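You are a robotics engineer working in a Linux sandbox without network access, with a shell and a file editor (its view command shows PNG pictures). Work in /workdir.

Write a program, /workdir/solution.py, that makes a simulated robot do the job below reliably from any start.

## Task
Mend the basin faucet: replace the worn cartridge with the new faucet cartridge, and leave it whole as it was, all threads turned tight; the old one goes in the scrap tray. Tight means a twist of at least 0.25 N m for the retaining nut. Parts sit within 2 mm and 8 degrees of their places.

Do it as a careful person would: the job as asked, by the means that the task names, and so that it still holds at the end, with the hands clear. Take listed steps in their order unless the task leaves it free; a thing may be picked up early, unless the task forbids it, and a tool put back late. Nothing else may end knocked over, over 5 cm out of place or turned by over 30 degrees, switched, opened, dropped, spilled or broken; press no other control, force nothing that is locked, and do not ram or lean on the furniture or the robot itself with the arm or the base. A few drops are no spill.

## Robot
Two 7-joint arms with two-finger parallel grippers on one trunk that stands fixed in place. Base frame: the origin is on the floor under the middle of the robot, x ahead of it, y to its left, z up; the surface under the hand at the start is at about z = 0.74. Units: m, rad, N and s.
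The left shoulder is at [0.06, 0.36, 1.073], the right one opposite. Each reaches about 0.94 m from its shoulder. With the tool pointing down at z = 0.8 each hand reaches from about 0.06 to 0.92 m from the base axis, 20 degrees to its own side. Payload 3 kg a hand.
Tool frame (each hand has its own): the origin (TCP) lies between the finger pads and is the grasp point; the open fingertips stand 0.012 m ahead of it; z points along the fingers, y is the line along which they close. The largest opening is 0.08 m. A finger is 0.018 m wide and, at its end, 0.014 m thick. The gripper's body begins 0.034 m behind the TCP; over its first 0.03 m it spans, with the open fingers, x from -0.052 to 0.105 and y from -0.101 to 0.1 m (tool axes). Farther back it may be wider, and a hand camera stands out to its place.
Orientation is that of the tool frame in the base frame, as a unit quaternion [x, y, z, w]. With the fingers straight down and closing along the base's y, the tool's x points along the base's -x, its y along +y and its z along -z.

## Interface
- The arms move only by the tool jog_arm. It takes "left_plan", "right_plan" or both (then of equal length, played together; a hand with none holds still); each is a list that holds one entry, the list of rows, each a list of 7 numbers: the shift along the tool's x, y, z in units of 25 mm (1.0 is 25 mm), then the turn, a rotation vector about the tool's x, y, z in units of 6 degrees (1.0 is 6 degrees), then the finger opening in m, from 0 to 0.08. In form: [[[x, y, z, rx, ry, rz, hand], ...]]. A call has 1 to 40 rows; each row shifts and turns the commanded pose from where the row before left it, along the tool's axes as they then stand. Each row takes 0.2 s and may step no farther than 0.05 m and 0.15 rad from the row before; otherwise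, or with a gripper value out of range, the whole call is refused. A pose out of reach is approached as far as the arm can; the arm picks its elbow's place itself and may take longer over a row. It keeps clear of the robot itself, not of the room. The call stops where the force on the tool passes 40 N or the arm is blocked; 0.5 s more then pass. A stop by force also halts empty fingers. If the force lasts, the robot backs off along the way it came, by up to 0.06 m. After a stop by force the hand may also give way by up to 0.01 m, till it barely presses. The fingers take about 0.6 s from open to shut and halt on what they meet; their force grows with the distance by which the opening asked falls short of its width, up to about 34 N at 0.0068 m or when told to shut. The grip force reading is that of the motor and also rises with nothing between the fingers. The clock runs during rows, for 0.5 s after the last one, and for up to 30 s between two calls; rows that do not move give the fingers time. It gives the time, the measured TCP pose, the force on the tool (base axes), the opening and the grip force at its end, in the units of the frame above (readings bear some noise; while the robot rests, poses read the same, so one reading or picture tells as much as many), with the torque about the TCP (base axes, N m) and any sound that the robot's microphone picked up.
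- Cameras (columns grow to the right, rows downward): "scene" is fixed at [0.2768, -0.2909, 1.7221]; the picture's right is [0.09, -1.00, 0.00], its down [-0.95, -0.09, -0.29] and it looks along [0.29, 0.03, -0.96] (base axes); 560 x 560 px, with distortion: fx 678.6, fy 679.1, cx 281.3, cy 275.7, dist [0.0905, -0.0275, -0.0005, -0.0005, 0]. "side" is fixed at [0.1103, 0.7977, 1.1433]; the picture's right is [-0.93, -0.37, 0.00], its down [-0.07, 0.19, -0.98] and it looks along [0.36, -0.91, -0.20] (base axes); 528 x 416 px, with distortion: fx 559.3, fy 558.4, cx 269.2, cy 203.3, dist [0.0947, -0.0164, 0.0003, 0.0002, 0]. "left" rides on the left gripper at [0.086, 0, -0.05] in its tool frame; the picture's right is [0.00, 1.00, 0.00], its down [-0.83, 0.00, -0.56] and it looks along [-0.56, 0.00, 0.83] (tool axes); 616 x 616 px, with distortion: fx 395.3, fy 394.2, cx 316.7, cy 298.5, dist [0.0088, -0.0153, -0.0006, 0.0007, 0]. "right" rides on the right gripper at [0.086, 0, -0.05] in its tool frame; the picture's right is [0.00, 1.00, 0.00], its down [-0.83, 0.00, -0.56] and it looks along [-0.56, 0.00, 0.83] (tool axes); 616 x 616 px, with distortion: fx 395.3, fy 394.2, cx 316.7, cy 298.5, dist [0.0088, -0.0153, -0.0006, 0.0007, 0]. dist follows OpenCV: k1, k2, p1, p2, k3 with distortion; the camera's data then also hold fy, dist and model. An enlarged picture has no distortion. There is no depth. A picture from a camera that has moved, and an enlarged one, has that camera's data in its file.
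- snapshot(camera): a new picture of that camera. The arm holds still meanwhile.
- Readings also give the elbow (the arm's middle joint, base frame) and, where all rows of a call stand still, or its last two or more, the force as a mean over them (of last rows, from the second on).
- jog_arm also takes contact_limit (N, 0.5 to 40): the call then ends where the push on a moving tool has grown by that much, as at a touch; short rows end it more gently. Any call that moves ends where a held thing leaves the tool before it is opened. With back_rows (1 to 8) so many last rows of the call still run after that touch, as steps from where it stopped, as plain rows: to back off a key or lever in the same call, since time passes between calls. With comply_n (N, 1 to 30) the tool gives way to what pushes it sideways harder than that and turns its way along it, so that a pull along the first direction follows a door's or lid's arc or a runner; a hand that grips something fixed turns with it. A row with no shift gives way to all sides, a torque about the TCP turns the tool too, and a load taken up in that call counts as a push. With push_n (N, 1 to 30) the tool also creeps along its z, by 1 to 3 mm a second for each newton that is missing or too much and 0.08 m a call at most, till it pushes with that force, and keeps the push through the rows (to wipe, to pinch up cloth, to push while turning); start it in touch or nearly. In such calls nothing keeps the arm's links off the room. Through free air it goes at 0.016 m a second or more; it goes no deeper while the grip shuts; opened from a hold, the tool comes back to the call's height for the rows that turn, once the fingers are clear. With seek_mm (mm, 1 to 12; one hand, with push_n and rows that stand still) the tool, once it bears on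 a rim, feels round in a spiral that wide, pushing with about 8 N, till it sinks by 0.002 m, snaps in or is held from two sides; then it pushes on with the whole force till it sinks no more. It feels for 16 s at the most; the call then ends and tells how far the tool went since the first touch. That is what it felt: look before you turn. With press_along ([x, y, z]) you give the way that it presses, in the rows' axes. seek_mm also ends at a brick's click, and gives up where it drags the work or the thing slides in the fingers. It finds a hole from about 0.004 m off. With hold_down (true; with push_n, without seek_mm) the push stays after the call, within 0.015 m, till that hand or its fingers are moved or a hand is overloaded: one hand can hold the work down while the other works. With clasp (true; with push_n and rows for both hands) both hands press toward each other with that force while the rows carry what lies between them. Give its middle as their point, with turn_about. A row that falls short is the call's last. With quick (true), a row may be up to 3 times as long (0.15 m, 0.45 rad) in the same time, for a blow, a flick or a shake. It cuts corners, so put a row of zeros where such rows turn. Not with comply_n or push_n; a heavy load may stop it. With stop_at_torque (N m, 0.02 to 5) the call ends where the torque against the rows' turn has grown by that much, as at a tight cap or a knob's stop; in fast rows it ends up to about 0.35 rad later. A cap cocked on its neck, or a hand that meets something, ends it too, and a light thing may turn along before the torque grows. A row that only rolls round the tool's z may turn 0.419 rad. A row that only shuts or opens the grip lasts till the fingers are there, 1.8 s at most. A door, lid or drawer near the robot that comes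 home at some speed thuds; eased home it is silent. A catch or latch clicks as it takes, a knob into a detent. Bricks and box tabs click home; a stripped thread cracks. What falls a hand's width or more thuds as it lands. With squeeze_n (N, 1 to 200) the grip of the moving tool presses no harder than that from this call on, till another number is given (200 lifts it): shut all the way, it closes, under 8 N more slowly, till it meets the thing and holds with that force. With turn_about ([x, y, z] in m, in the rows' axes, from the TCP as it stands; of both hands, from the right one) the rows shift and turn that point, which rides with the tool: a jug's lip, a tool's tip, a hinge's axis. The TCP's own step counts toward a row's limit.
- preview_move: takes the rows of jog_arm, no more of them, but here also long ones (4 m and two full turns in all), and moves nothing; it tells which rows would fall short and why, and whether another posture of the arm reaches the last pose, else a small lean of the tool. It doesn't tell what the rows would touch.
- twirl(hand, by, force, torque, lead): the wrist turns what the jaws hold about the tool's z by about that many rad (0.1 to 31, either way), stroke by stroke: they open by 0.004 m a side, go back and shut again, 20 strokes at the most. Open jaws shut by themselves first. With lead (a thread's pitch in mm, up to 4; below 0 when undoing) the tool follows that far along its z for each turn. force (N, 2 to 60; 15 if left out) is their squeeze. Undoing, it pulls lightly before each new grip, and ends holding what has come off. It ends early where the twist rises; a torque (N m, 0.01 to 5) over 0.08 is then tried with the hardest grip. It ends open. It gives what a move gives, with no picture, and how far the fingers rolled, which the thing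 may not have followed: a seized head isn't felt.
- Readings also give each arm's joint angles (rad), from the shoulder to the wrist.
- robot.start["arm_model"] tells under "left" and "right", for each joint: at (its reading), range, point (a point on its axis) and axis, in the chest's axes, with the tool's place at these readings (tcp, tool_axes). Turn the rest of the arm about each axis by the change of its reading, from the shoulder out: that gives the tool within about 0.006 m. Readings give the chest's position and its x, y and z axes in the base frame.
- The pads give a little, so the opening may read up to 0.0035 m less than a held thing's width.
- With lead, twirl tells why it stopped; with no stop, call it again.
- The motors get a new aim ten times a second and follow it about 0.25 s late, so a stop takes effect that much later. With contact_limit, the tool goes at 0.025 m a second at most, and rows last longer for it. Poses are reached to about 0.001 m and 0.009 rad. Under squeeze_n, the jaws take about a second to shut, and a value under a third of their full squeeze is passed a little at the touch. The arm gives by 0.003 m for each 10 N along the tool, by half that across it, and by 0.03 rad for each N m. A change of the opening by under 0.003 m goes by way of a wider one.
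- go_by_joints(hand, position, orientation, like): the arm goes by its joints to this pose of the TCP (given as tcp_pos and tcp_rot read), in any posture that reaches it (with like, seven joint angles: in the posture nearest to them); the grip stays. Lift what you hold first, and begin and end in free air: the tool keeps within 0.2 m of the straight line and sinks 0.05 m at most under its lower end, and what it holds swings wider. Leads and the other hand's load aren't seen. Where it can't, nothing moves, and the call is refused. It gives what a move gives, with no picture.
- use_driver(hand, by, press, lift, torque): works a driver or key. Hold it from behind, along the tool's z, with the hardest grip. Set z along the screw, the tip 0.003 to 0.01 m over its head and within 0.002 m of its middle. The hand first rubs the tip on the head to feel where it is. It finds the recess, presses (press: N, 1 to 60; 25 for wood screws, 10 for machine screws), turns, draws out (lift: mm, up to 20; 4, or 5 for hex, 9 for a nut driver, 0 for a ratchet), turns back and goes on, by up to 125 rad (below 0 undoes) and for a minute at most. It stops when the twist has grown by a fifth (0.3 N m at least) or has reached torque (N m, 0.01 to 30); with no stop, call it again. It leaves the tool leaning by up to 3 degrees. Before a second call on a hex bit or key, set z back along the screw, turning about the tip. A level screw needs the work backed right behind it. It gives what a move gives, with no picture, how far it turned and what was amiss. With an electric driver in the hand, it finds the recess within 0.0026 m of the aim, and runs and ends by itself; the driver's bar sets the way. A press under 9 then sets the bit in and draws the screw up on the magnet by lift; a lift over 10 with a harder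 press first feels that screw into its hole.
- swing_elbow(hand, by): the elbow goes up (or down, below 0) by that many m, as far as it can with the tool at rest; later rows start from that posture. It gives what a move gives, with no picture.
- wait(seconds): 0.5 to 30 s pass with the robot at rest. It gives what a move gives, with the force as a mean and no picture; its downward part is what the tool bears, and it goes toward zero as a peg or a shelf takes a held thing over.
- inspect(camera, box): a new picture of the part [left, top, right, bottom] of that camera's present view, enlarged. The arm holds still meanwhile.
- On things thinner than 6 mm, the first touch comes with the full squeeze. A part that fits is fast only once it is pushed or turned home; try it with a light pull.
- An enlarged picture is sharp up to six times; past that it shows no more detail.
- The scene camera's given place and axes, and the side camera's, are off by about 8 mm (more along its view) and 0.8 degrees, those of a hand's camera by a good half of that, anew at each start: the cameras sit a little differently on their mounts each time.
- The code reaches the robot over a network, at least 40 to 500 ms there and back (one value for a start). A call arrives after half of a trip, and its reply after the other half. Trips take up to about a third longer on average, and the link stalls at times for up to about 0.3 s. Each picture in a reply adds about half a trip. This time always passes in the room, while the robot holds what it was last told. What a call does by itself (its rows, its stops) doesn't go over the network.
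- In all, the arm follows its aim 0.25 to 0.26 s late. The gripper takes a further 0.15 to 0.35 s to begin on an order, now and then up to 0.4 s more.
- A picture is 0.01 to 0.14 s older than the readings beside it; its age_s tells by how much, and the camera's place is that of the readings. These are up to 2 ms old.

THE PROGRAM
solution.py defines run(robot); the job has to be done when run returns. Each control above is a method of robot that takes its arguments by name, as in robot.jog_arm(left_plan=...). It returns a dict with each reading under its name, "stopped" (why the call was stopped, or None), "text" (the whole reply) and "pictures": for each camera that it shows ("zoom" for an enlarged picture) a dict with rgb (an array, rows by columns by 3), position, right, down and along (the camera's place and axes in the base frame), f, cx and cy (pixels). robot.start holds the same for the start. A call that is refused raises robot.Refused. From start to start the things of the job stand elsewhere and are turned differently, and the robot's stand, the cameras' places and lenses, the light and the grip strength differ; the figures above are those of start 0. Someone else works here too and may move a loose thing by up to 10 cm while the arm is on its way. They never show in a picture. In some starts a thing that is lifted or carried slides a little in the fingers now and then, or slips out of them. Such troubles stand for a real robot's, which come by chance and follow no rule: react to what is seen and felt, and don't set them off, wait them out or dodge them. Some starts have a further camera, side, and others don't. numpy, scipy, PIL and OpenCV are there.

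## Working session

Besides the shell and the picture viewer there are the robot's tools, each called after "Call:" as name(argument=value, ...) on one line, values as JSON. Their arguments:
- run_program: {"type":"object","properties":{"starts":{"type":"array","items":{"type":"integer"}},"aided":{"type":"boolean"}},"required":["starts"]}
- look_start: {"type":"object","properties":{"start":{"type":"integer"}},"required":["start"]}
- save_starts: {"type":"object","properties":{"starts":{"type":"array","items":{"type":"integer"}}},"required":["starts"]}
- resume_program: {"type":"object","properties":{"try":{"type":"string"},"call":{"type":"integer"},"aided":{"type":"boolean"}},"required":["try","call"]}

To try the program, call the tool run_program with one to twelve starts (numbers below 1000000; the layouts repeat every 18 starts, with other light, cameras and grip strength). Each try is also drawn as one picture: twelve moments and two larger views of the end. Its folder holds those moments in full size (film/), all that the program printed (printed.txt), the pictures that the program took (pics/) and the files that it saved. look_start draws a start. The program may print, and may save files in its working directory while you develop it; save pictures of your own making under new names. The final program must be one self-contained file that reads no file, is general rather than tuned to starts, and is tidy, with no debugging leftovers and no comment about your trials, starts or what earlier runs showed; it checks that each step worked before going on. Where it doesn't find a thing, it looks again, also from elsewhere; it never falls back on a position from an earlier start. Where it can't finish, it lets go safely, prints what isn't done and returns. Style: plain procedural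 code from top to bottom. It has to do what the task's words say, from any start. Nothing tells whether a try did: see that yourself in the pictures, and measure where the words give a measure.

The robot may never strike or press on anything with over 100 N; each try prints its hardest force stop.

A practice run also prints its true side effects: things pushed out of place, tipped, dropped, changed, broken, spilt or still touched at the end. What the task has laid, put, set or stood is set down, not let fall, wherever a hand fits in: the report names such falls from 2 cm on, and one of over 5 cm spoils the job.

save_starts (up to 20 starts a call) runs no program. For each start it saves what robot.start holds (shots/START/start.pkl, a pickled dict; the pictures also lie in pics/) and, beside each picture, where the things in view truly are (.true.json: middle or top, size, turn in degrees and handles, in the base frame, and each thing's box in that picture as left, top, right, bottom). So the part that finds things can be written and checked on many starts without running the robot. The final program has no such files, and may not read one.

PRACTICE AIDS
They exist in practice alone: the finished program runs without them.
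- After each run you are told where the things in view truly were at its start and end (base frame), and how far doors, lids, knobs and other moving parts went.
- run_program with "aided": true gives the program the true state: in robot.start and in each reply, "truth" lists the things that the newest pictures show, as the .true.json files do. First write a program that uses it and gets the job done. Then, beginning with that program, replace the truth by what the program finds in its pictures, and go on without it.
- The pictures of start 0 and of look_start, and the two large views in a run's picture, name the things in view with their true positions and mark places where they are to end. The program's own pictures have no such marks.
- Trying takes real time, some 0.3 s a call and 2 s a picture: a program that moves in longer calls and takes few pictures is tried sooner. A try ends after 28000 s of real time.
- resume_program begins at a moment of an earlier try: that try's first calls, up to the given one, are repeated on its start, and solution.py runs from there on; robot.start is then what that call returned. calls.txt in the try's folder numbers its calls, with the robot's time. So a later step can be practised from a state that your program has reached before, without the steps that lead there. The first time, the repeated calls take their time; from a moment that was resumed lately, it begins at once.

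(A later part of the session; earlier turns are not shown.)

View /workdir/pics/scenes0.png

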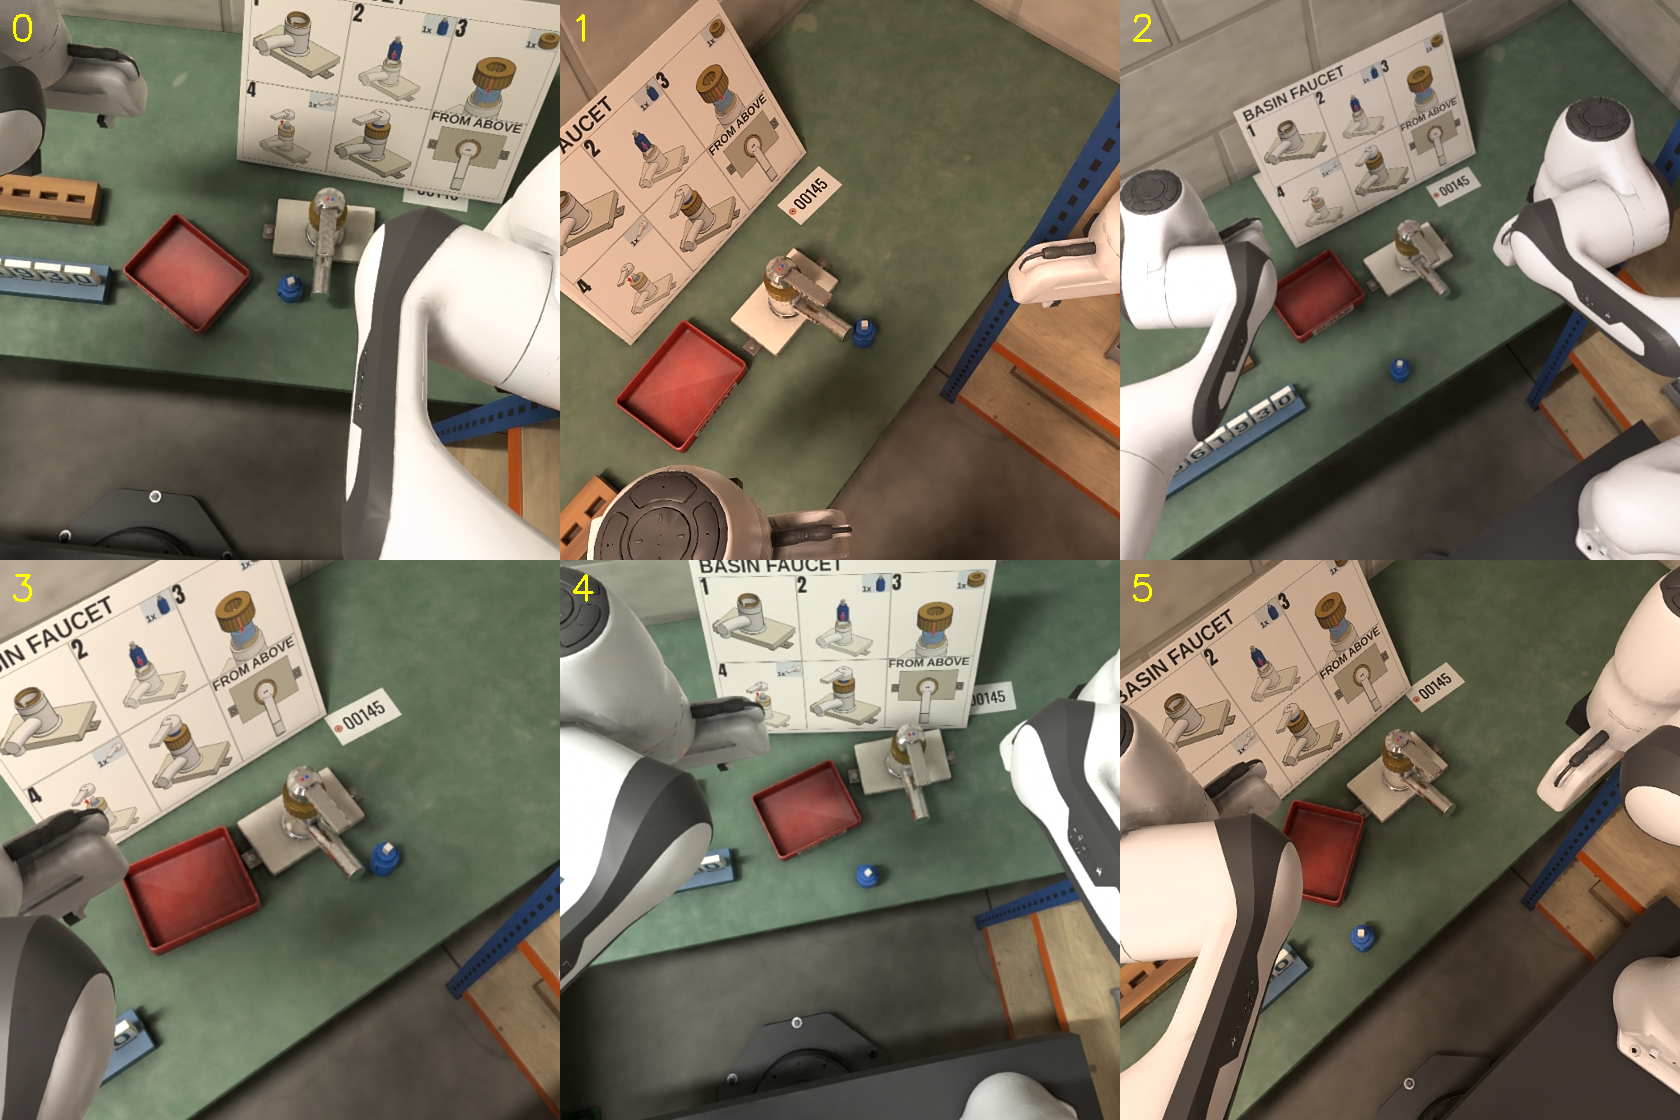

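View /workdir/pics/scenes1.png

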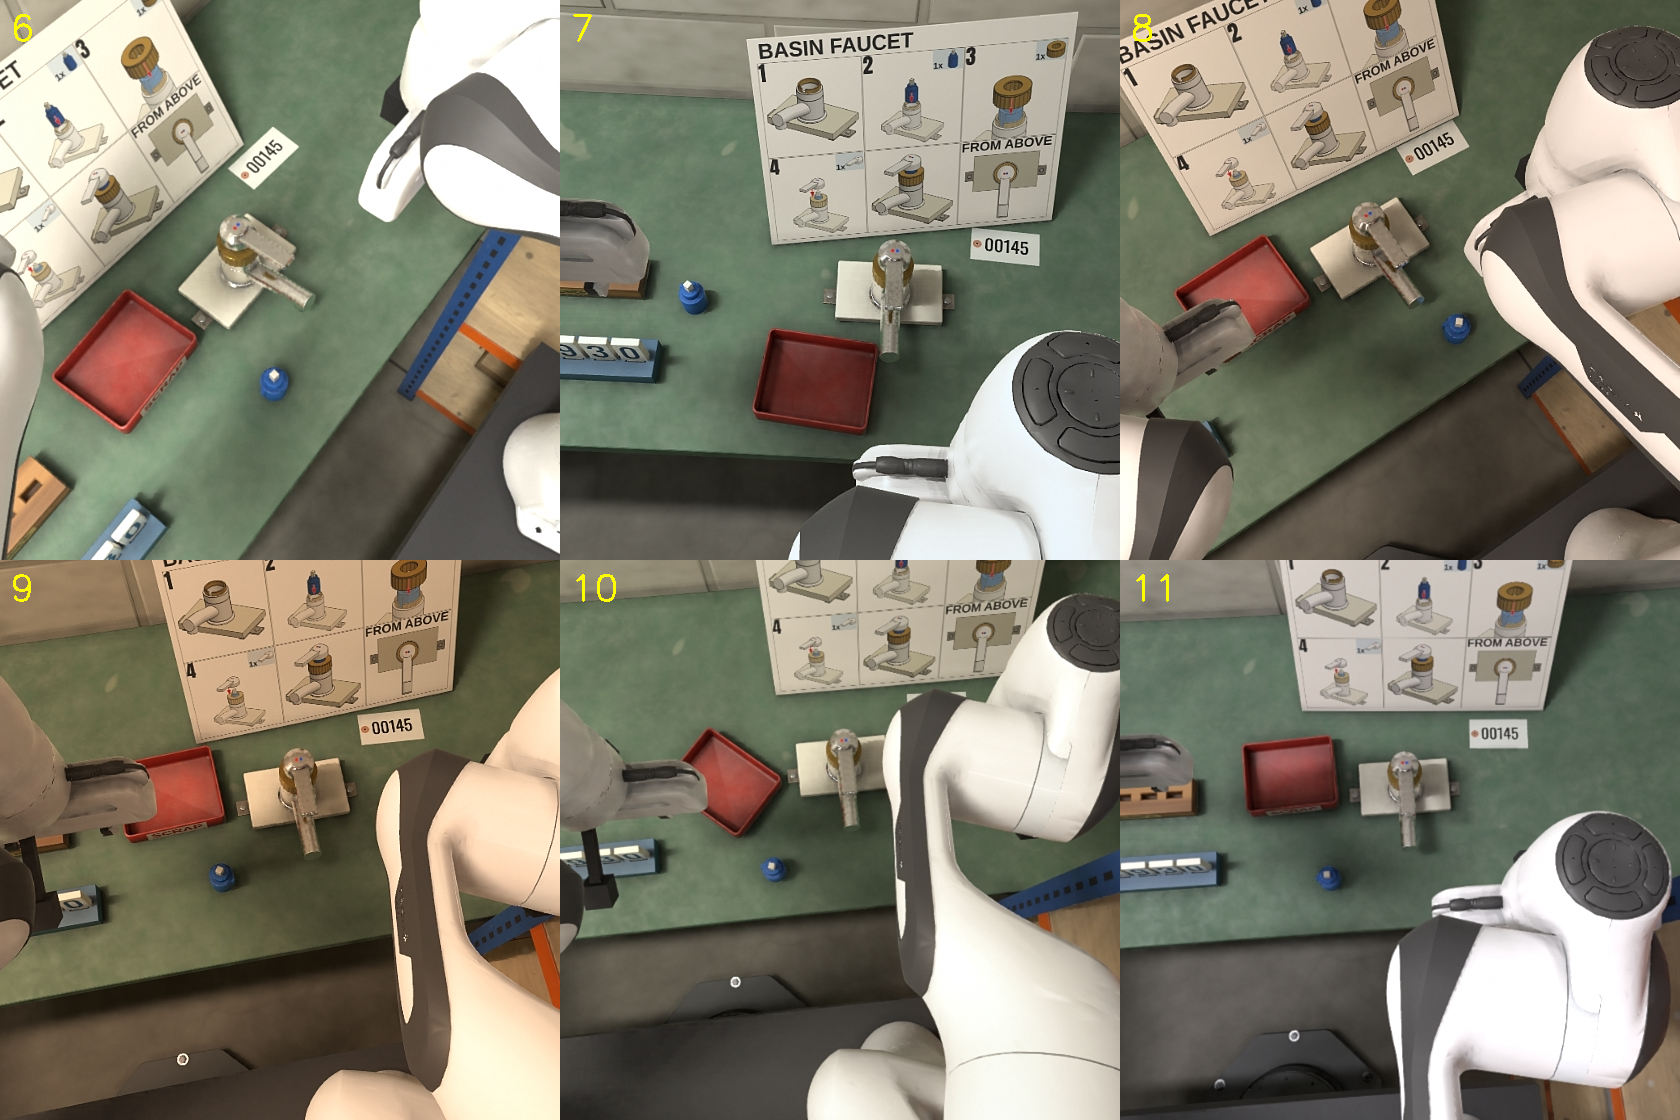

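View /workdir/pics/scenes2.png

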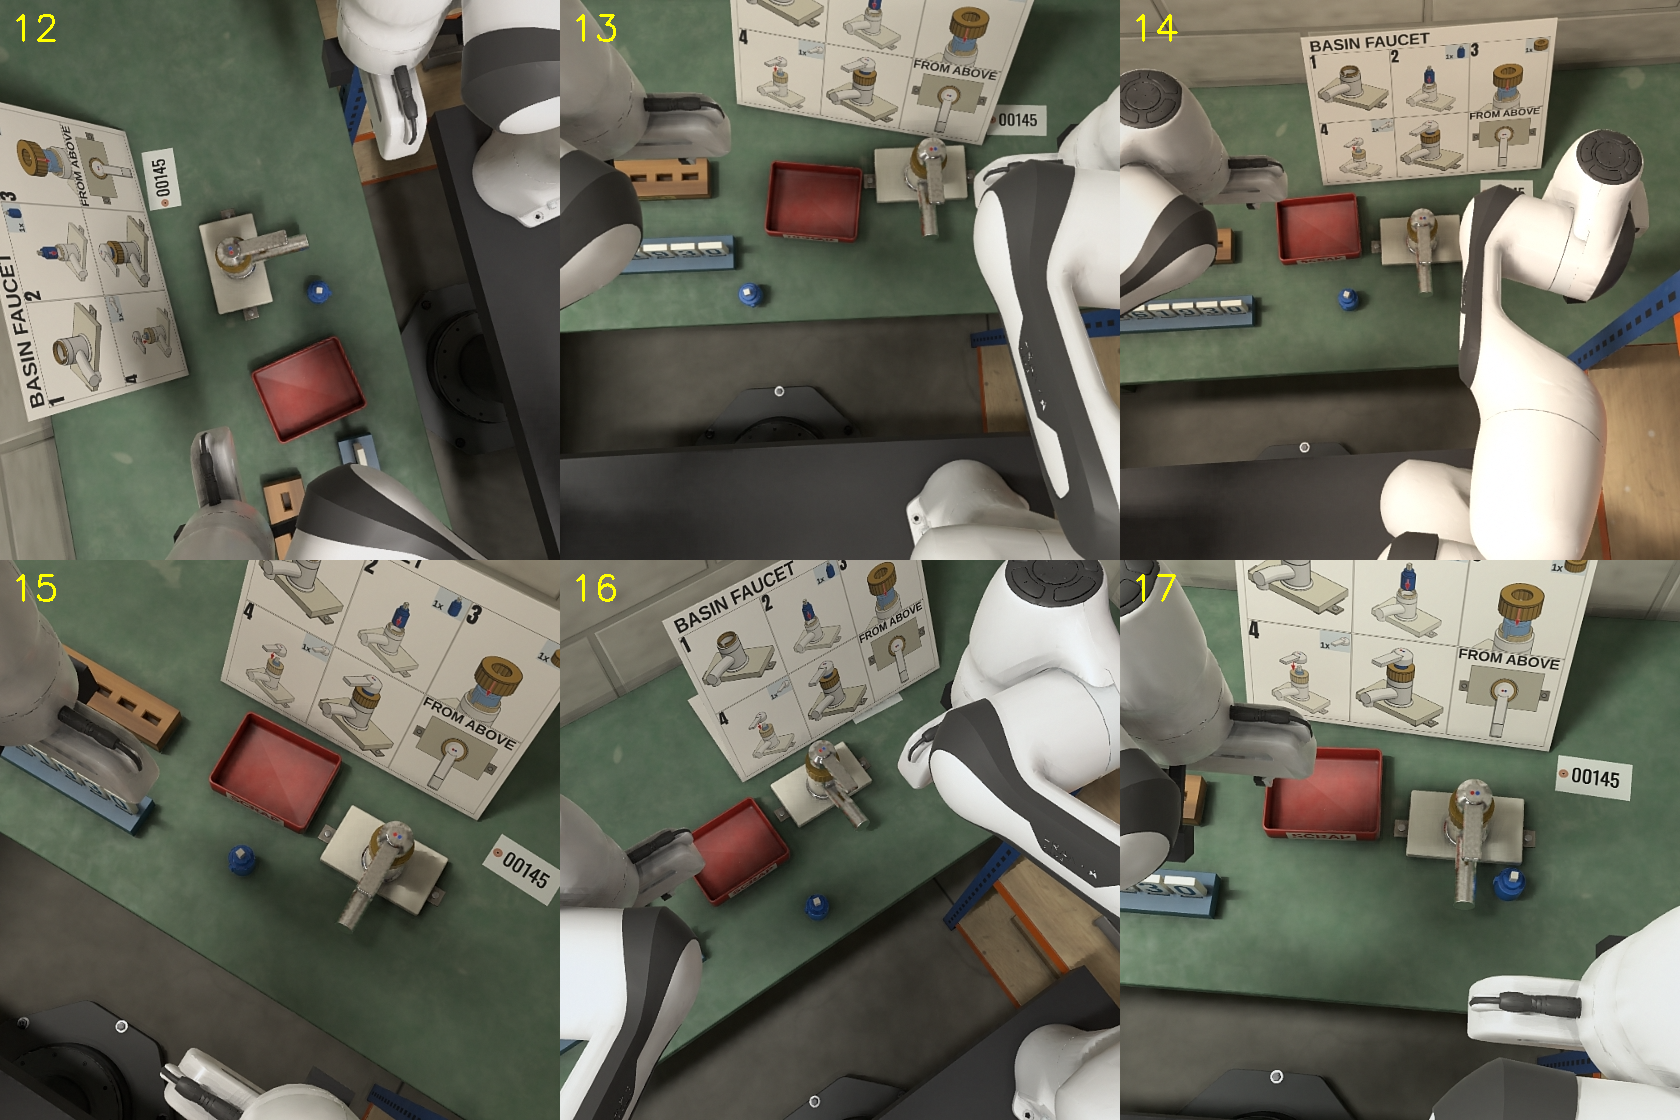

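```bash
cd /workdir; python3 -c "
import json,glob
for s in range(18):
    th={}
    for f in glob.glob(f'shots/{s}/pics/*.true.json'):
        for t in json.load(open(f))['things']:
            if 'centre' in t: th[t['name']]=t
    print(s)
    for n in ['retaining nut','faucet lever','worn cartridge','faucet cartridge','scrap tray']:
        t=th.pop(n,None)
        if t: print('   ',n,t['centre'],t['size'],t['yaw'],t['tilt'],t['foot_top_z'])
    print('    others:',[(n,t['centre'][:2]) for n,t in th.items() if 'tile' not in n or 'holder' in n])
"
```

```text
0
    retaining nut [0.64, -0.32, 0.839] [0.054, 0.054, 0.024] -90.0 0 [0.827, 0.851]
    faucet lever [0.609, -0.32, 0.88] [0.042, 0.104, 0.031] -90.0 0 [0.864, 0.896]
    worn cartridge [0.638, -0.32, 0.843] [0.035, 0.038, 0.066] -90.0 0 [0.81, 0.876]
    faucet cartridge [0.546, -0.277, 0.773] [0.035, 0.038, 0.066] -152.0 0 [0.74, 0.806]
    scrap tray [0.554, -0.123, 0.757] [0.15, 0.12, 0.035] -123.0 0 [0.74, 0.775]
    others: [('oak number board', [0.65, 0.14]), ('tile holder', [0.525, 0.14]), ('measuring jug', [0.22, -0.773])]
1
    retaining nut [0.75, 0.297, 0.839] [0.054, 0.054, 0.024] -45.0 0 [0.827, 0.851]
    faucet lever [0.728, 0.275, 0.88] [0.042, 0.104, 0.031] -45.0 0 [0.864, 0.896]
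    worn cartridge [0.748, 0.296, 0.843] [0.035, 0.038, 0.066] -45.0 0 [0.81, 0.876]
    faucet cartridge [0.685, 0.191, 0.773] [0.035, 0.038, 0.066] 175.0 0 [0.74, 0.806]
    scrap tray [0.64, 0.456, 0.757] [0.15, 0.12, 0.035] -42.0 0 [0.74, 0.775]
    others: [('measuring jug', [0.773, -0.32]), ('tile holder', [0.343, 0.541]), ('oak number board', [0.431, 0.629])]
2
    retaining nut [0.64, -0.32, 0.839] [0.054, 0.054, 0.024] -90.0 0 [0.827, 0.851]
    faucet lever [0.609, -0.32, 0.88] [0.042, 0.104, 0.031] -90.0 0 [0.864, 0.896]
    worn cartridge [0.638, -0.32, 0.843] [0.035, 0.038, 0.066] -90.0 0 [0.81, 0.876]
    faucet cartridge [0.463, -0.182, 0.773] [0.035, 0.038, 0.066] -138.0 0 [0.74, 0.806]
    scrap tray [0.675, -0.13, 0.757] [0.15, 0.12, 0.035] -87.0 0 [0.74, 0.775]
    others: [('oak number board', [0.65, 0.14]), ('tile holder', [0.525, 0.14]), ('measuring jug', [0.22, -0.773])]
3
    retaining nut [0.64, -0.32, 0.839] [0.054, 0.054, 0.024] -90.0 0 [0.827, 0.851]
    faucet lever [0.609, -0.32, 0.88] [0.042, 0.104, 0.031] -90.0 0 [0.864, 0.896]
    worn cartridge [0.638, -0.32, 0.843] [0.035, 0.038, 0.066] -90.0 0 [0.81, 0.876]
    faucet cartridge [0.535, -0.375, 0.773] [0.035, 0.038, 0.066] -171.0 0 [0.74, 0.806]
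    scrap tray [0.643, -0.144, 0.757] [0.15, 0.12, 0.035] 81.0 0 [0.74, 0.775]
    others: [('measuring jug', [0.22, -0.773]), ('tile holder', [0.525, 0.14]), ('oak number board', [0.65, 0.14])]
4
    retaining nut [0.64, -0.32, 0.839] [0.054, 0.054, 0.024] -90.0 0 [0.827, 0.851]
    faucet lever [0.609, -0.32, 0.88] [0.042, 0.104, 0.031] -90.0 0 [0.864, 0.896]
    worn cartridge [0.638, -0.32, 0.843] [0.035, 0.038, 0.066] -90.0 0 [0.81, 0.876]
    faucet cartridge [0.463, -0.22, 0.773] [0.035, 0.038, 0.066] 121.0 0 [0.74, 0.806]
    scrap tray [0.591, -0.144, 0.757] [0.15, 0.12, 0.035] -75.0 0 [0.74, 0.775]
    others: [('tile holder', [0.525, 0.14]), ('oak number board', [0.65, 0.14]), ('measuring jug', [0.22, -0.773]), ('leaflet', [0.816, -0.253])]
5
    retaining nut [0.59, -0.32, 0.839] [0.054, 0.054, 0.024] -90.0 0 [0.827, 0.851]
    faucet lever [0.559, -0.32, 0.88] [0.042, 0.104, 0.031] -90.0 0 [0.864, 0.896]
    worn cartridge [0.588, -0.32, 0.843] [0.035, 0.038, 0.066] -90.0 0 [0.81, 0.876]
    faucet cartridge [0.426, -0.095, 0.773] [0.035, 0.038, 0.066] -133.0 0 [0.74, 0.806]
    scrap tray [0.58, -0.132, 0.757] [0.15, 0.12, 0.035] 124.0 0 [0.74, 0.775]
    others: [('oak number board', [0.6, 0.14]), ('tile holder', [0.475, 0.14]), ('measuring jug', [0.17, -0.773]), ('leaflet', [0.796, -0.243])]
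6
    retaining nut [0.54, -0.32, 0.839] [0.054, 0.054, 0.024] -90.0 0 [0.827, 0.851]
    faucet lever [0.509, -0.32, 0.88] [0.042, 0.104, 0.031] -90.0 0 [0.864, 0.896]
    worn cartridge [0.538, -0.32, 0.843] [0.035, 0.038, 0.066] -90.0 0 [0.81, 0.876]
    faucet cartridge [0.405, -0.22, 0.773] [0.035, 0.038, 0.066] 171.0 0 [0.74, 0.806]
    scrap tray [0.575, -0.13, 0.757] [0.15, 0.12, 0.035] -87.0 0 [0.74, 0.775]
    others: [('oak number board', [0.55, 0.14]), ('tile holder', [0.425, 0.14]), ('measuring jug', [0.12, -0.773])]
7
    retaining nut [0.74, -0.32, 0.839] [0.054, 0.054, 0.024] -90.0 0 [0.827, 0.851]
    faucet lever [0.709, -0.32, 0.88] [0.042, 0.104, 0.031] -90.0 0 [0.864, 0.896]
    worn cartridge [0.738, -0.32, 0.843] [0.035, 0.038, 0.066] -90.0 0 [0.81, 0.876]
    faucet cartridge [0.72, -0.043, 0.773] [0.035, 0.038, 0.066] 144.0 0 [0.74, 0.806]
    others: [('measuring jug', [0.32, -0.773]), ('tile holder', [0.625, 0.14])]
8
    retaining nut [0.59, -0.32, 0.839] [0.054, 0.054, 0.024] -90.0 0 [0.827, 0.851]
    faucet lever [0.559, -0.32, 0.88] [0.042, 0.104, 0.031] -90.0 0 [0.864, 0.896]
    worn cartridge [0.588, -0.32, 0.843] [0.035, 0.038, 0.066] -90.0 0 [0.81, 0.876]
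    faucet cartridge [0.426, -0.355, 0.773] [0.035, 0.038, 0.066] 138.0 0 [0.74, 0.806]
    scrap tray [0.625, -0.13, 0.757] [0.15, 0.12, 0.035] -87.0 0 [0.74, 0.775]
    others: [('tile holder', [0.475, 0.14]), ('oak number board', [0.6, 0.14]), ('measuring jug', [0.17, -0.773])]
9
    retaining nut [0.54, -0.32, 0.839] [0.054, 0.054, 0.024] -90.0 0 [0.827, 0.851]
    faucet lever [0.509, -0.32, 0.88] [0.042, 0.104, 0.031] -90.0 0 [0.864, 0.896]
    worn cartridge [0.538, -0.32, 0.843] [0.035, 0.038, 0.066] -90.0 0 [0.81, 0.876]
    faucet cartridge [0.43, -0.19, 0.773] [0.035, 0.038, 0.066] -34.0 0 [0.74, 0.806]
    scrap tray [0.575, -0.13, 0.757] [0.15, 0.12, 0.035] -87.0 0 [0.74, 0.775]
    others: [('measuring jug', [0.12, -0.773]), ('tile holder', [0.425, 0.14]), ('oak number board', [0.55, 0.14])]
10
    retaining nut [0.54, -0.32, 0.839] [0.054, 0.054, 0.024] -90.0 0 [0.827, 0.851]
    faucet lever [0.509, -0.32, 0.88] [0.042, 0.104, 0.031] -90.0 0 [0.864, 0.896]
    worn cartridge [0.538, -0.32, 0.843] [0.035, 0.038, 0.066] -90.0 0 [0.81, 0.876]
    faucet cartridge [0.383, -0.191, 0.773] [0.035, 0.038, 0.066] 162.0 0 [0.74, 0.806]
    scrap tray [0.534, -0.123, 0.757] [0.15, 0.12, 0.035] 48.0 0 [0.74, 0.775]
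    others: [('tile holder', [0.425, 0.14]), ('leaflet', [0.777, -0.431]), ('oak number board', [0.55, 0.14])]
11
    retaining nut [0.64, -0.32, 0.839] [0.054, 0.054, 0.024] -90.0 0 [0.827, 0.851]
    faucet lever [0.609, -0.32, 0.88] [0.042, 0.104, 0.031] -90.0 0 [0.864, 0.896]
    worn cartridge [0.638, -0.32, 0.843] [0.035, 0.038, 0.066] -90.0 0 [0.81, 0.876]
    faucet cartridge [0.496, -0.187, 0.773] [0.035, 0.038, 0.066] -179.0 0 [0.74, 0.806]
    scrap tray [0.675, -0.13, 0.757] [0.15, 0.12, 0.035] -87.0 0 [0.74, 0.775]
    others: [('tile holder', [0.525, 0.14]), ('oak number board', [0.65, 0.14]), ('measuring jug', [0.22, -0.773])]
12
    retaining nut [0.54, -0.32, 0.839] [0.054, 0.054, 0.024] -90.0 0 [0.827, 0.851]
    faucet lever [0.509, -0.32, 0.88] [0.042, 0.104, 0.031] -90.0 0 [0.864, 0.896]
    worn cartridge [0.538, -0.32, 0.843] [0.035, 0.038, 0.066] -90.0 0 [0.81, 0.876]
    faucet cartridge [0.424, -0.241, 0.773] [0.035, 0.038, 0.066] -109.0 0 [0.74, 0.806]
    scrap tray [0.477, -0.097, 0.757] [0.15, 0.12, 0.035] 10.0 0 [0.74, 0.775]
    others: [('oak number board', [0.55, 0.14]), ('tile holder', [0.425, 0.14])]
13
    retaining nut [0.59, -0.32, 0.839] [0.054, 0.054, 0.024] -90.0 0 [0.827, 0.851]
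    faucet lever [0.559, -0.32, 0.88] [0.042, 0.104, 0.031] -90.0 0 [0.864, 0.896]
    worn cartridge [0.588, -0.32, 0.843] [0.035, 0.038, 0.066] -90.0 0 [0.81, 0.876]
    faucet cartridge [0.402, -0.034, 0.773] [0.035, 0.038, 0.066] -76.0 0 [0.74, 0.806]
    scrap tray [0.553, -0.141, 0.757] [0.15, 0.12, 0.035] -97.0 0 [0.74, 0.775]
    others: [('tile holder', [0.475, 0.14]), ('oak number board', [0.6, 0.14])]
14
    retaining nut [0.54, -0.32, 0.839] [0.054, 0.054, 0.024] -90.0 0 [0.827, 0.851]
    faucet lever [0.509, -0.32, 0.88] [0.042, 0.104, 0.031] -90.0 0 [0.864, 0.896]
    worn cartridge [0.538, -0.32, 0.843] [0.035, 0.038, 0.066] -90.0 0 [0.81, 0.876]
    faucet cartridge [0.434, -0.181, 0.773] [0.035, 0.038, 0.066] -111.0 0 [0.74, 0.806]
    scrap tray [0.575, -0.13, 0.757] [0.15, 0.12, 0.035] -87.0 0 [0.74, 0.775]
    others: [('measuring jug', [0.12, -0.773]), ('oak number board', [0.55, 0.14]), ('tile holder', [0.425, 0.14]), ('leaflet', [0.769, -0.346])]
15
    retaining nut [0.64, -0.32, 0.839] [0.054, 0.054, 0.024] -90.0 0 [0.827, 0.851]
    faucet lever [0.609, -0.32, 0.88] [0.042, 0.104, 0.031] -90.0 0 [0.864, 0.896]
    worn cartridge [0.638, -0.32, 0.843] [0.035, 0.038, 0.066] -90.0 0 [0.81, 0.876]
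    faucet cartridge [0.542, -0.157, 0.773] [0.035, 0.038, 0.066] -107.0 0 [0.74, 0.806]
    scrap tray [0.675, -0.13, 0.757] [0.15, 0.12, 0.035] -87.0 0 [0.74, 0.775]
    others: [('tile holder', [0.525, 0.14]), ('oak number board', [0.65, 0.14])]
16
    retaining nut [0.64, -0.32, 0.839] [0.054, 0.054, 0.024] -90.0 0 [0.827, 0.851]
    faucet lever [0.609, -0.32, 0.88] [0.042, 0.104, 0.031] -90.0 0 [0.864, 0.896]
    worn cartridge [0.638, -0.32, 0.843] [0.035, 0.038, 0.066] -90.0 0 [0.81, 0.876]
    faucet cartridge [0.468, -0.193, 0.773] [0.035, 0.038, 0.066] 168.0 0 [0.74, 0.806]
    scrap tray [0.623, -0.132, 0.757] [0.15, 0.12, 0.035] -89.0 0 [0.74, 0.775]
    others: [('tile holder', [0.525, 0.14]), ('oak number board', [0.65, 0.14]), ('measuring jug', [0.22, -0.773])]
17
    retaining nut [0.54, -0.32, 0.839] [0.054, 0.054, 0.024] -90.0 0 [0.827, 0.851]
    faucet lever [0.509, -0.32, 0.88] [0.042, 0.104, 0.031] -90.0 0 [0.864, 0.896]
    worn cartridge [0.538, -0.32, 0.843] [0.035, 0.038, 0.066] -90.0 0 [0.81, 0.876]
    faucet cartridge [0.47, -0.378, 0.773] [0.035, 0.038, 0.066] 175.0 0 [0.74, 0.806]
    scrap tray [0.575, -0.13, 0.757] [0.15, 0.12, 0.035] -87.0 0 [0.74, 0.775]
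    others: [('oak number board', [0.55, 0.14]), ('tile holder', [0.425, 0.14]), ('leaflet', [0.775, -0.224]), ('measuring jug', [0.12, -0.773])]
```

```bash
mkdir -p /workdir/dev; cd /workdir; cat > dev/lib0.py <<'EOF'
import numpy as np, cv2, pickle
from scipy.spatial.transform import Rotation as Rot

class S: pass
def init(robot, hand):
    S.robot=robot; S.hand=hand; S.last=robot.start
    S.p=np.array(robot.start[hand+'_tcp_pos']); S.R=Rot.from_quat(robot.start[hand+'_tcp_rot']).as_matrix()
    S.w=float(np.clip(robot.start[hand+'_grip_width'],0,0.08))
def pose(r=None):
    r=r or S.last
    return np.array(r[S.hand+'_tcp_pos']), Rot.from_quat(r[S.hand+'_tcp_rot']).as_matrix()
def down(yaw, tilt=0.0):
    return Rot.from_euler('z',yaw).as_matrix()@Rot.from_quat([0,1,0,0]).as_matrix()@Rot.from_euler('y',tilt).as_matrix()
def rows_to(p0,R0,p1,R1,w,step=0.03,ang=0.14):
    rv=Rot.from_matrix(R0.T@R1).as_rotvec()
    n=max(1,int(np.ceil(max(np.linalg.norm(p1-p0)/step,np.linalg.norm(rv)/ang))))
    rows=[];R=R0.copy()
    for i in range(n):
        d=R.T@(p1-p0)/n
        rows.append([*(d/0.025),*(rv/n/np.radians(6)),w])
        R=R@Rot.from_rotvec(rv/n).as_matrix()
    return [[float(v) for v in r] for r in rows]
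def jog(rows,**kw):
    r=S.robot.jog_arm(**{S.hand+'_plan':[rows]},**kw); S.last=r; return r
def brief(tag,r=None):
    r=r or S.last; h=S.hand
    p,R=pose(r)
    print(tag,'t',r['time_s'],'p',p,'yaw %.1f'%np.degrees(np.arctan2(-R[1,0],-R[0,0])),'z',R[:,2].round(3),'F',r[h+'_ft_force'],'T',r[h+'_torque'],'w',r[h+'_grip_width'],'gf',r[h+'_grip_force'],'stop',r['stopped'])
def move(p1,R1=None,w=None,step=0.03,ang=0.14,**kw):
    p0,R0=pose()
    if R1 is None: R1=R0
    if w is not None: S.w=w
    rows=rows_to(p0,R0,np.array(p1,float),R1,S.w,step,ang)
    for i in range(0,len(rows),40):
        r=jog(rows[i:i+40],**kw)
        if r['stopped']: break
    return r
def grip(w,**kw):
    S.w=w
    return jog([[0,0,0,0,0,0,w]],**kw)
def truth(name,r=None):
    r=r or S.last
    t=r['truth']
    if isinstance(t,dict): t=t['things']
    for x in t:
        if x['name']==name and 'centre' in x: return x
def project(pic,P):
    d=np.atleast_2d(P)-pic['position']
    z=d@pic['along']
    return np.stack([pic['cx']+pic['f']*(d@pic['right'])/z,pic['cy']+pic.get('fy',pic['f'])*(d@pic['down'])/z],-1)
def zoom(cam,pic,P,half):
    u,v=project(pic,P)[0]
    h,w=pic['rgb'].shape[:2]
    u=np.clip(u,half,w-half);v=np.clip(v,half,h-half)
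    r=S.robot.inspect(camera=cam,box=[int(u-half),int(v-half),int(u+half),int(v+half)])
    return r
def snap(cam=None):
    cam=cam or S.hand
    return S.robot.snapshot(camera=cam)['pictures'][cam]
EOF
cat > dev/e1.py <<'EOF'
def run(robot):
    init(robot,'right')
    print(robot.start['truth'])
    sc=robot.start['pictures']['scene']
    r=robot.inspect(camera='scene',box=[200,0,560,260]); print(r['text']); print({k:(v if k!='rgb' else v.shape) for k,v in r['pictures']['zoom'].items()})
    r=zoom('scene',sc,[0.64,-0.32,0.85],50)
    r=zoom('scene',sc,[0.546,-0.277,0.78],46)
    r=zoom('side',robot.start['pictures']['side'],[0.62,-0.32,0.82],50)
    r=move([0.60,-0.32,1.0],down(0)); print(r['text']); print(r['pictures'].keys())
    p=snap()
    zoom('right',p,[0.64,-0.32,0.85],110)
    r=move([0.55,-0.25,0.96],down(0)); brief('b')
    p=snap()
    zoom('right',p,[0.546,-0.277,0.78],60)
    zoom('right',p,[0.64,-0.32,0.85],110)
    r=move([0.55,-0.25,1.0],down(0,-0.5)); brief('b')
    p=snap()
    r=move([0.55,-0.25,1.0],down(0,0.5)); brief('b')
    p=snap()
    r=move([0.6,-0.40,0.96],down(1.3,0)); brief('b')
    p=snap()
    zoom('right',p,[0.64,-0.32,0.85],110)
    zoom('right',p,[0.546,-0.277,0.78],60)
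EOF
cat dev/lib0.py dev/e1.py > solution.py
```

```text
(no output)
```

Call:
run_program(starts=[0], aided=true)

```text
start 0: the program ran to its end; ended at 18 s after 19 calls; force stops 0; side effects: none; picture: runs/002_start0/film.png
truly, at the start (base frame, m): faucet cartridge middle [0.546, -0.277, 0.773], turned -152.0 degrees; retaining nut middle [0.64, -0.32, 0.839], turned -90.0 degrees; faucet lever middle [0.609, -0.32, 0.88], turned -90.0 degrees; worn cartridge middle [0.638, -0.32, 0.843], turned -90.0 degrees; scrap tray top [0.554, -0.123, 0.744], turned -123.0 degrees; number zero tile middle [0.525, 0.017, 0.789], turned -90.0 degrees; number three tile middle [0.525, 0.058, 0.789], turned -90.0 degrees; number nine tile middle [0.525, 0.099, 0.789], turned -90.0 degrees; number one tile middle [0.525, 0.14, 0.789], turned -90.0 degrees; oak number board middle [0.65, 0.14, 0.757], turned -90.0 degrees; scrap tray middle [0.554, -0.123, 0.757], turned -123.0 degrees; number six tile middle [0.525, 0.181, 0.789], turned -90.0 degrees; tile holder middle [0.525, 0.14, 0.754], turned -90.0 degrees; number zero tile middle [0.525, 0.222, 0.789], turned -90.0 degrees; measuring jug middle [0.22, -0.773, 1.02], turned 180.0 degrees; number eight tile middle [0.525, 0.263, 0.789], turned -90.0 degrees
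truly, at the end (base frame, m): faucet cartridge middle [0.546, -0.277, 0.773], turned -152.0 degrees; retaining nut middle [0.64, -0.32, 0.839], turned -90.0 degrees; faucet lever middle [0.609, -0.32, 0.88], turned -90.0 degrees; worn cartridge middle [0.638, -0.32, 0.843], turned -90.0 degrees; scrap tray top [0.554, -0.123, 0.744], turned -123.0 degrees; leaflet middle [0.834, -0.388, 0.873], turned -95.0 degrees; number zero tile middle [0.525, 0.017, 0.789], turned -90.0 degrees; number three tile middle [0.525, 0.058, 0.789], turned -90.0 degrees; number nine tile middle [0.525, 0.099, 0.789], turned -90.0 degrees; number one tile middle [0.525, 0.14, 0.789], turned -90.0 degrees; oak number board middle [0.65, 0.14, 0.757], turned -90.0 degrees; scrap tray middle [0.554, -0.123, 0.757], turned -123.0 degrees; number six tile middle [0.525, 0.181, 0.789], turned -90.0 degrees; tile holder middle [0.525, 0.14, 0.754], turned -90.0 degrees; number zero tile middle [0.525, 0.222, 0.789], turned -90.0 degrees; number eight tile middle [0.525, 0.263, 0.789], turned -90.0 degrees
 0.12, 0.035], 'yaw': -123.0, 'tilt': 0, 'foot_top_z': [0.74, 0.775]}, {'name': 'number six tile', 'centre': [0.525, 0.181, 0.789], 'size': [0.036, 0.01, 0.074], 'yaw': -90.0, 'tilt': 0, 'foot_top_z': [0.752, 0.826]}, {'name': 'tile holder', 'centre': [0.525, 0.14, 0.754], 'size': [0.296, 0.054, 0.028], 'yaw': -90.0, 'tilt': 0, 'foot_top_z': [0.74, 0.768]}, {'name': 'number zero tile', 'centre': [0.525, 0.222, 0.789], 'size': [0.036, 0.01, 0.074], 'yaw': -90.0, 'tilt': 0, 'foot_top_z': [0.752, 0.826]}, {'name': 'measuring jug', 'centre': [0.22, -0.773, 1.02], 'size': [0.173, 0.12, 0.145], 'yaw': 180.0, 'tilt': 0, 'foot_top_z': [0.948, 1.093], 'handles': [[0.14, -0.773, 1.028]]}, {'name': 'number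 eight tile', 'centre': [0.525, 0.263, 0.789], 'size': [0.036, 0.01, 0.074], 'yaw': -90.0, 'tilt': 0, 'foot_top_z': [0.752, 0.826]}]
1.57 times; it has an f, cx and cy of its own
{'position': array([ 0.2768, -0.2909,  1.7221]), 'right': array([ 0.0918, -0.9958,  0.    ]), 'down': array([-0.9527, -0.0879, -0.2911]), 'along': array([ 0.2898,  0.0267, -0.9567]), 'f': 1066.9, 'cx': 127.6, 'cy': 445.3, 'age_s': 0.047, 'rgb': (560, 560, 3)}
time_s: 4.2
left_tcp_pos: [0.6397, -0.011, 1.0512]
left_tcp_rot: [0.0, 1.0, 0.0, 0.0]
left_ft_force: [-1.2, -0.4, 0.5]
left_torque: [0.0, 0.02, 0.03]
left_grip_width: 0.0803
left_grip_force: 0.0
left_joint angles: [0.49, 0.456, 0.099, 1.489, -0.047, 1.199, 0.595]
left_elbow: [0.2444, 0.2521, 1.3217]
right_tcp_pos: [0.5996, -0.3205, 0.9981]
right_tcp_rot: [0.0, 1.0, -0.001, -0.001]
right_ft_force: [0.3, -0.1, -0.5]
right_torque: [-0.02, -0.01, 0.04]
right_grip_width: 0.0797
right_grip_force: 0.1
right_joint angles: [-0.122, 0.068, 0.197, 2.185, -0.019, 0.892, 0.087]
right_elbow: [0.1632, -0.3576, 1.3836]
right joints allow a turn about the tool's z of: [1.92, -3.665]
chest position: [-0.0002, 0.0, 1.073]
chest axes: [[1.0, 0.0001, 0.0002], [-0.0001, 1.0, 0.0], [-0.0002, 0.0, 1.0]]
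dict_keys([])
b t 6.8 p [ 0.5495 -0.2509  0.9626] yaw -0.1 z [ 0.002 -0.002 -1.   ] F [-0.3, -0.8, -0.4] T [0.02, 0.02, -0.05] w 0.0797 gf 0.1 stop None
b t 9.8 p [ 0.5517 -0.2487  1.0012] yaw -0.4 z [ 0.48   0.005 -0.877] F [0.0, -0.7, -0.2] T [-0.05, 0.03, 0.03] w 0.0797 gf 0.1 stop None
b t 12.9 p [ 0.5488 -0.2503  0.9993] yaw 0.3 z [-0.48  -0.007 -0.877] F [-0.2, 0.0, -0.5] T [0.0, 0.02, -0.01] w 0.0797 gf 0.1 stop None
b t 16.2 p [ 0.5988 -0.4005  0.9584] yaw 74.5 z [-0.004 -0.001 -1.   ] F [-0.2, -0.8, 0.1] T [0.02, 0.0, -0.01] w 0.0797 gf 0.1 stop None
```

```bash
cd /workdir; ls runs/002_start0 runs/002_start0/*; cat runs/002_start0/calls.txt | cut -c1-200; cat > dev/mont.py <<'EOF'
import sys,cv2,numpy as np,os
out=sys.argv[1]; cols=int(sys.argv[2]); sz=int(sys.argv[3]); fs=sys.argv[4:]
ims=[]
for f in fs:
    im=cv2.imread(f); h,w=im.shape[:2]; s=sz/max(h,w)
    im=cv2.resize(im,(int(w*s),int(h*s)),interpolation=cv2.INTER_AREA if s<1 else cv2.INTER_CUBIC)
    c=np.zeros((sz,sz,3),np.uint8); c[:im.shape[0],:im.shape[1]]=im
    cv2.putText(c,'/'.join(f.split('/')[-3::2])[:40],(4,14),0,0.45,(0,255,255),1); ims.append(c)
while len(ims)%cols: ims.append(np.zeros((sz,sz,3),np.uint8))
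cv2.imwrite(out,np.vstack([np.hstack(ims[i:i+cols]) for i in range(0,len(ims),cols)]))
EOF
python3 dev/mont.py pics/m.png 3 600 $(ls runs/002_start0/pics/*zoom*.png)
```

```text
runs/002_start0/calls.txt
runs/002_start0/film.png
runs/002_start0/printed.txt
runs/002_start0/solution.py

runs/002_start0:
calls.txt
film
film.png
pics
printed.txt
solution.py

runs/002_start0/film:
00_0s.png
01_0s.png
02_7s.png
03_7s.png
04_7s.png
05_7s.png
06_13s.png
07_13s.png
08_13s.png
09_13s.png
10_18s.png
11_18s.png

runs/002_start0/pics:
000_left.json
000_left.png
000_right.json
000_right.png
000_scene.json
000_scene.png
000_side.json
000_side.png
001_zoom.json
001_zoom.png
002_zoom.json
002_zoom.png
003_zoom.json
003_zoom.png
004_zoom.json
004_zoom.png
006_right.json
006_right.png
007_zoom.json
007_zoom.png
010_right.json
010_right.png
011_zoom.json
011_zoom.png
012_zoom.json
012_zoom.png
014_right.json
014_right.png
017_right.json
017_right.png
019_right.json
019_right.png
020_zoom.json
020_zoom.png
021_zoom.json
021_zoom.png
1 0.2 s inspect
2 0.8 s inspect
3 1.2 s inspect
4 1.7 s inspect
5 4.2 s jog_arm
6 4.5 s snapshot
7 5.0 s inspect
8 6.8 s jog_arm
9 7.1 s snapshot
10 7.6 s inspect
11 8.1 s inspect
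12 9.8 s jog_arm
13 10.2 s snapshot
14 12.9 s jog_arm
15 13.2 s snapshot
16 16.2 s jog_arm
17 16.5 s snapshot
18 17.0 s inspect
19 17.5 s inspect
```

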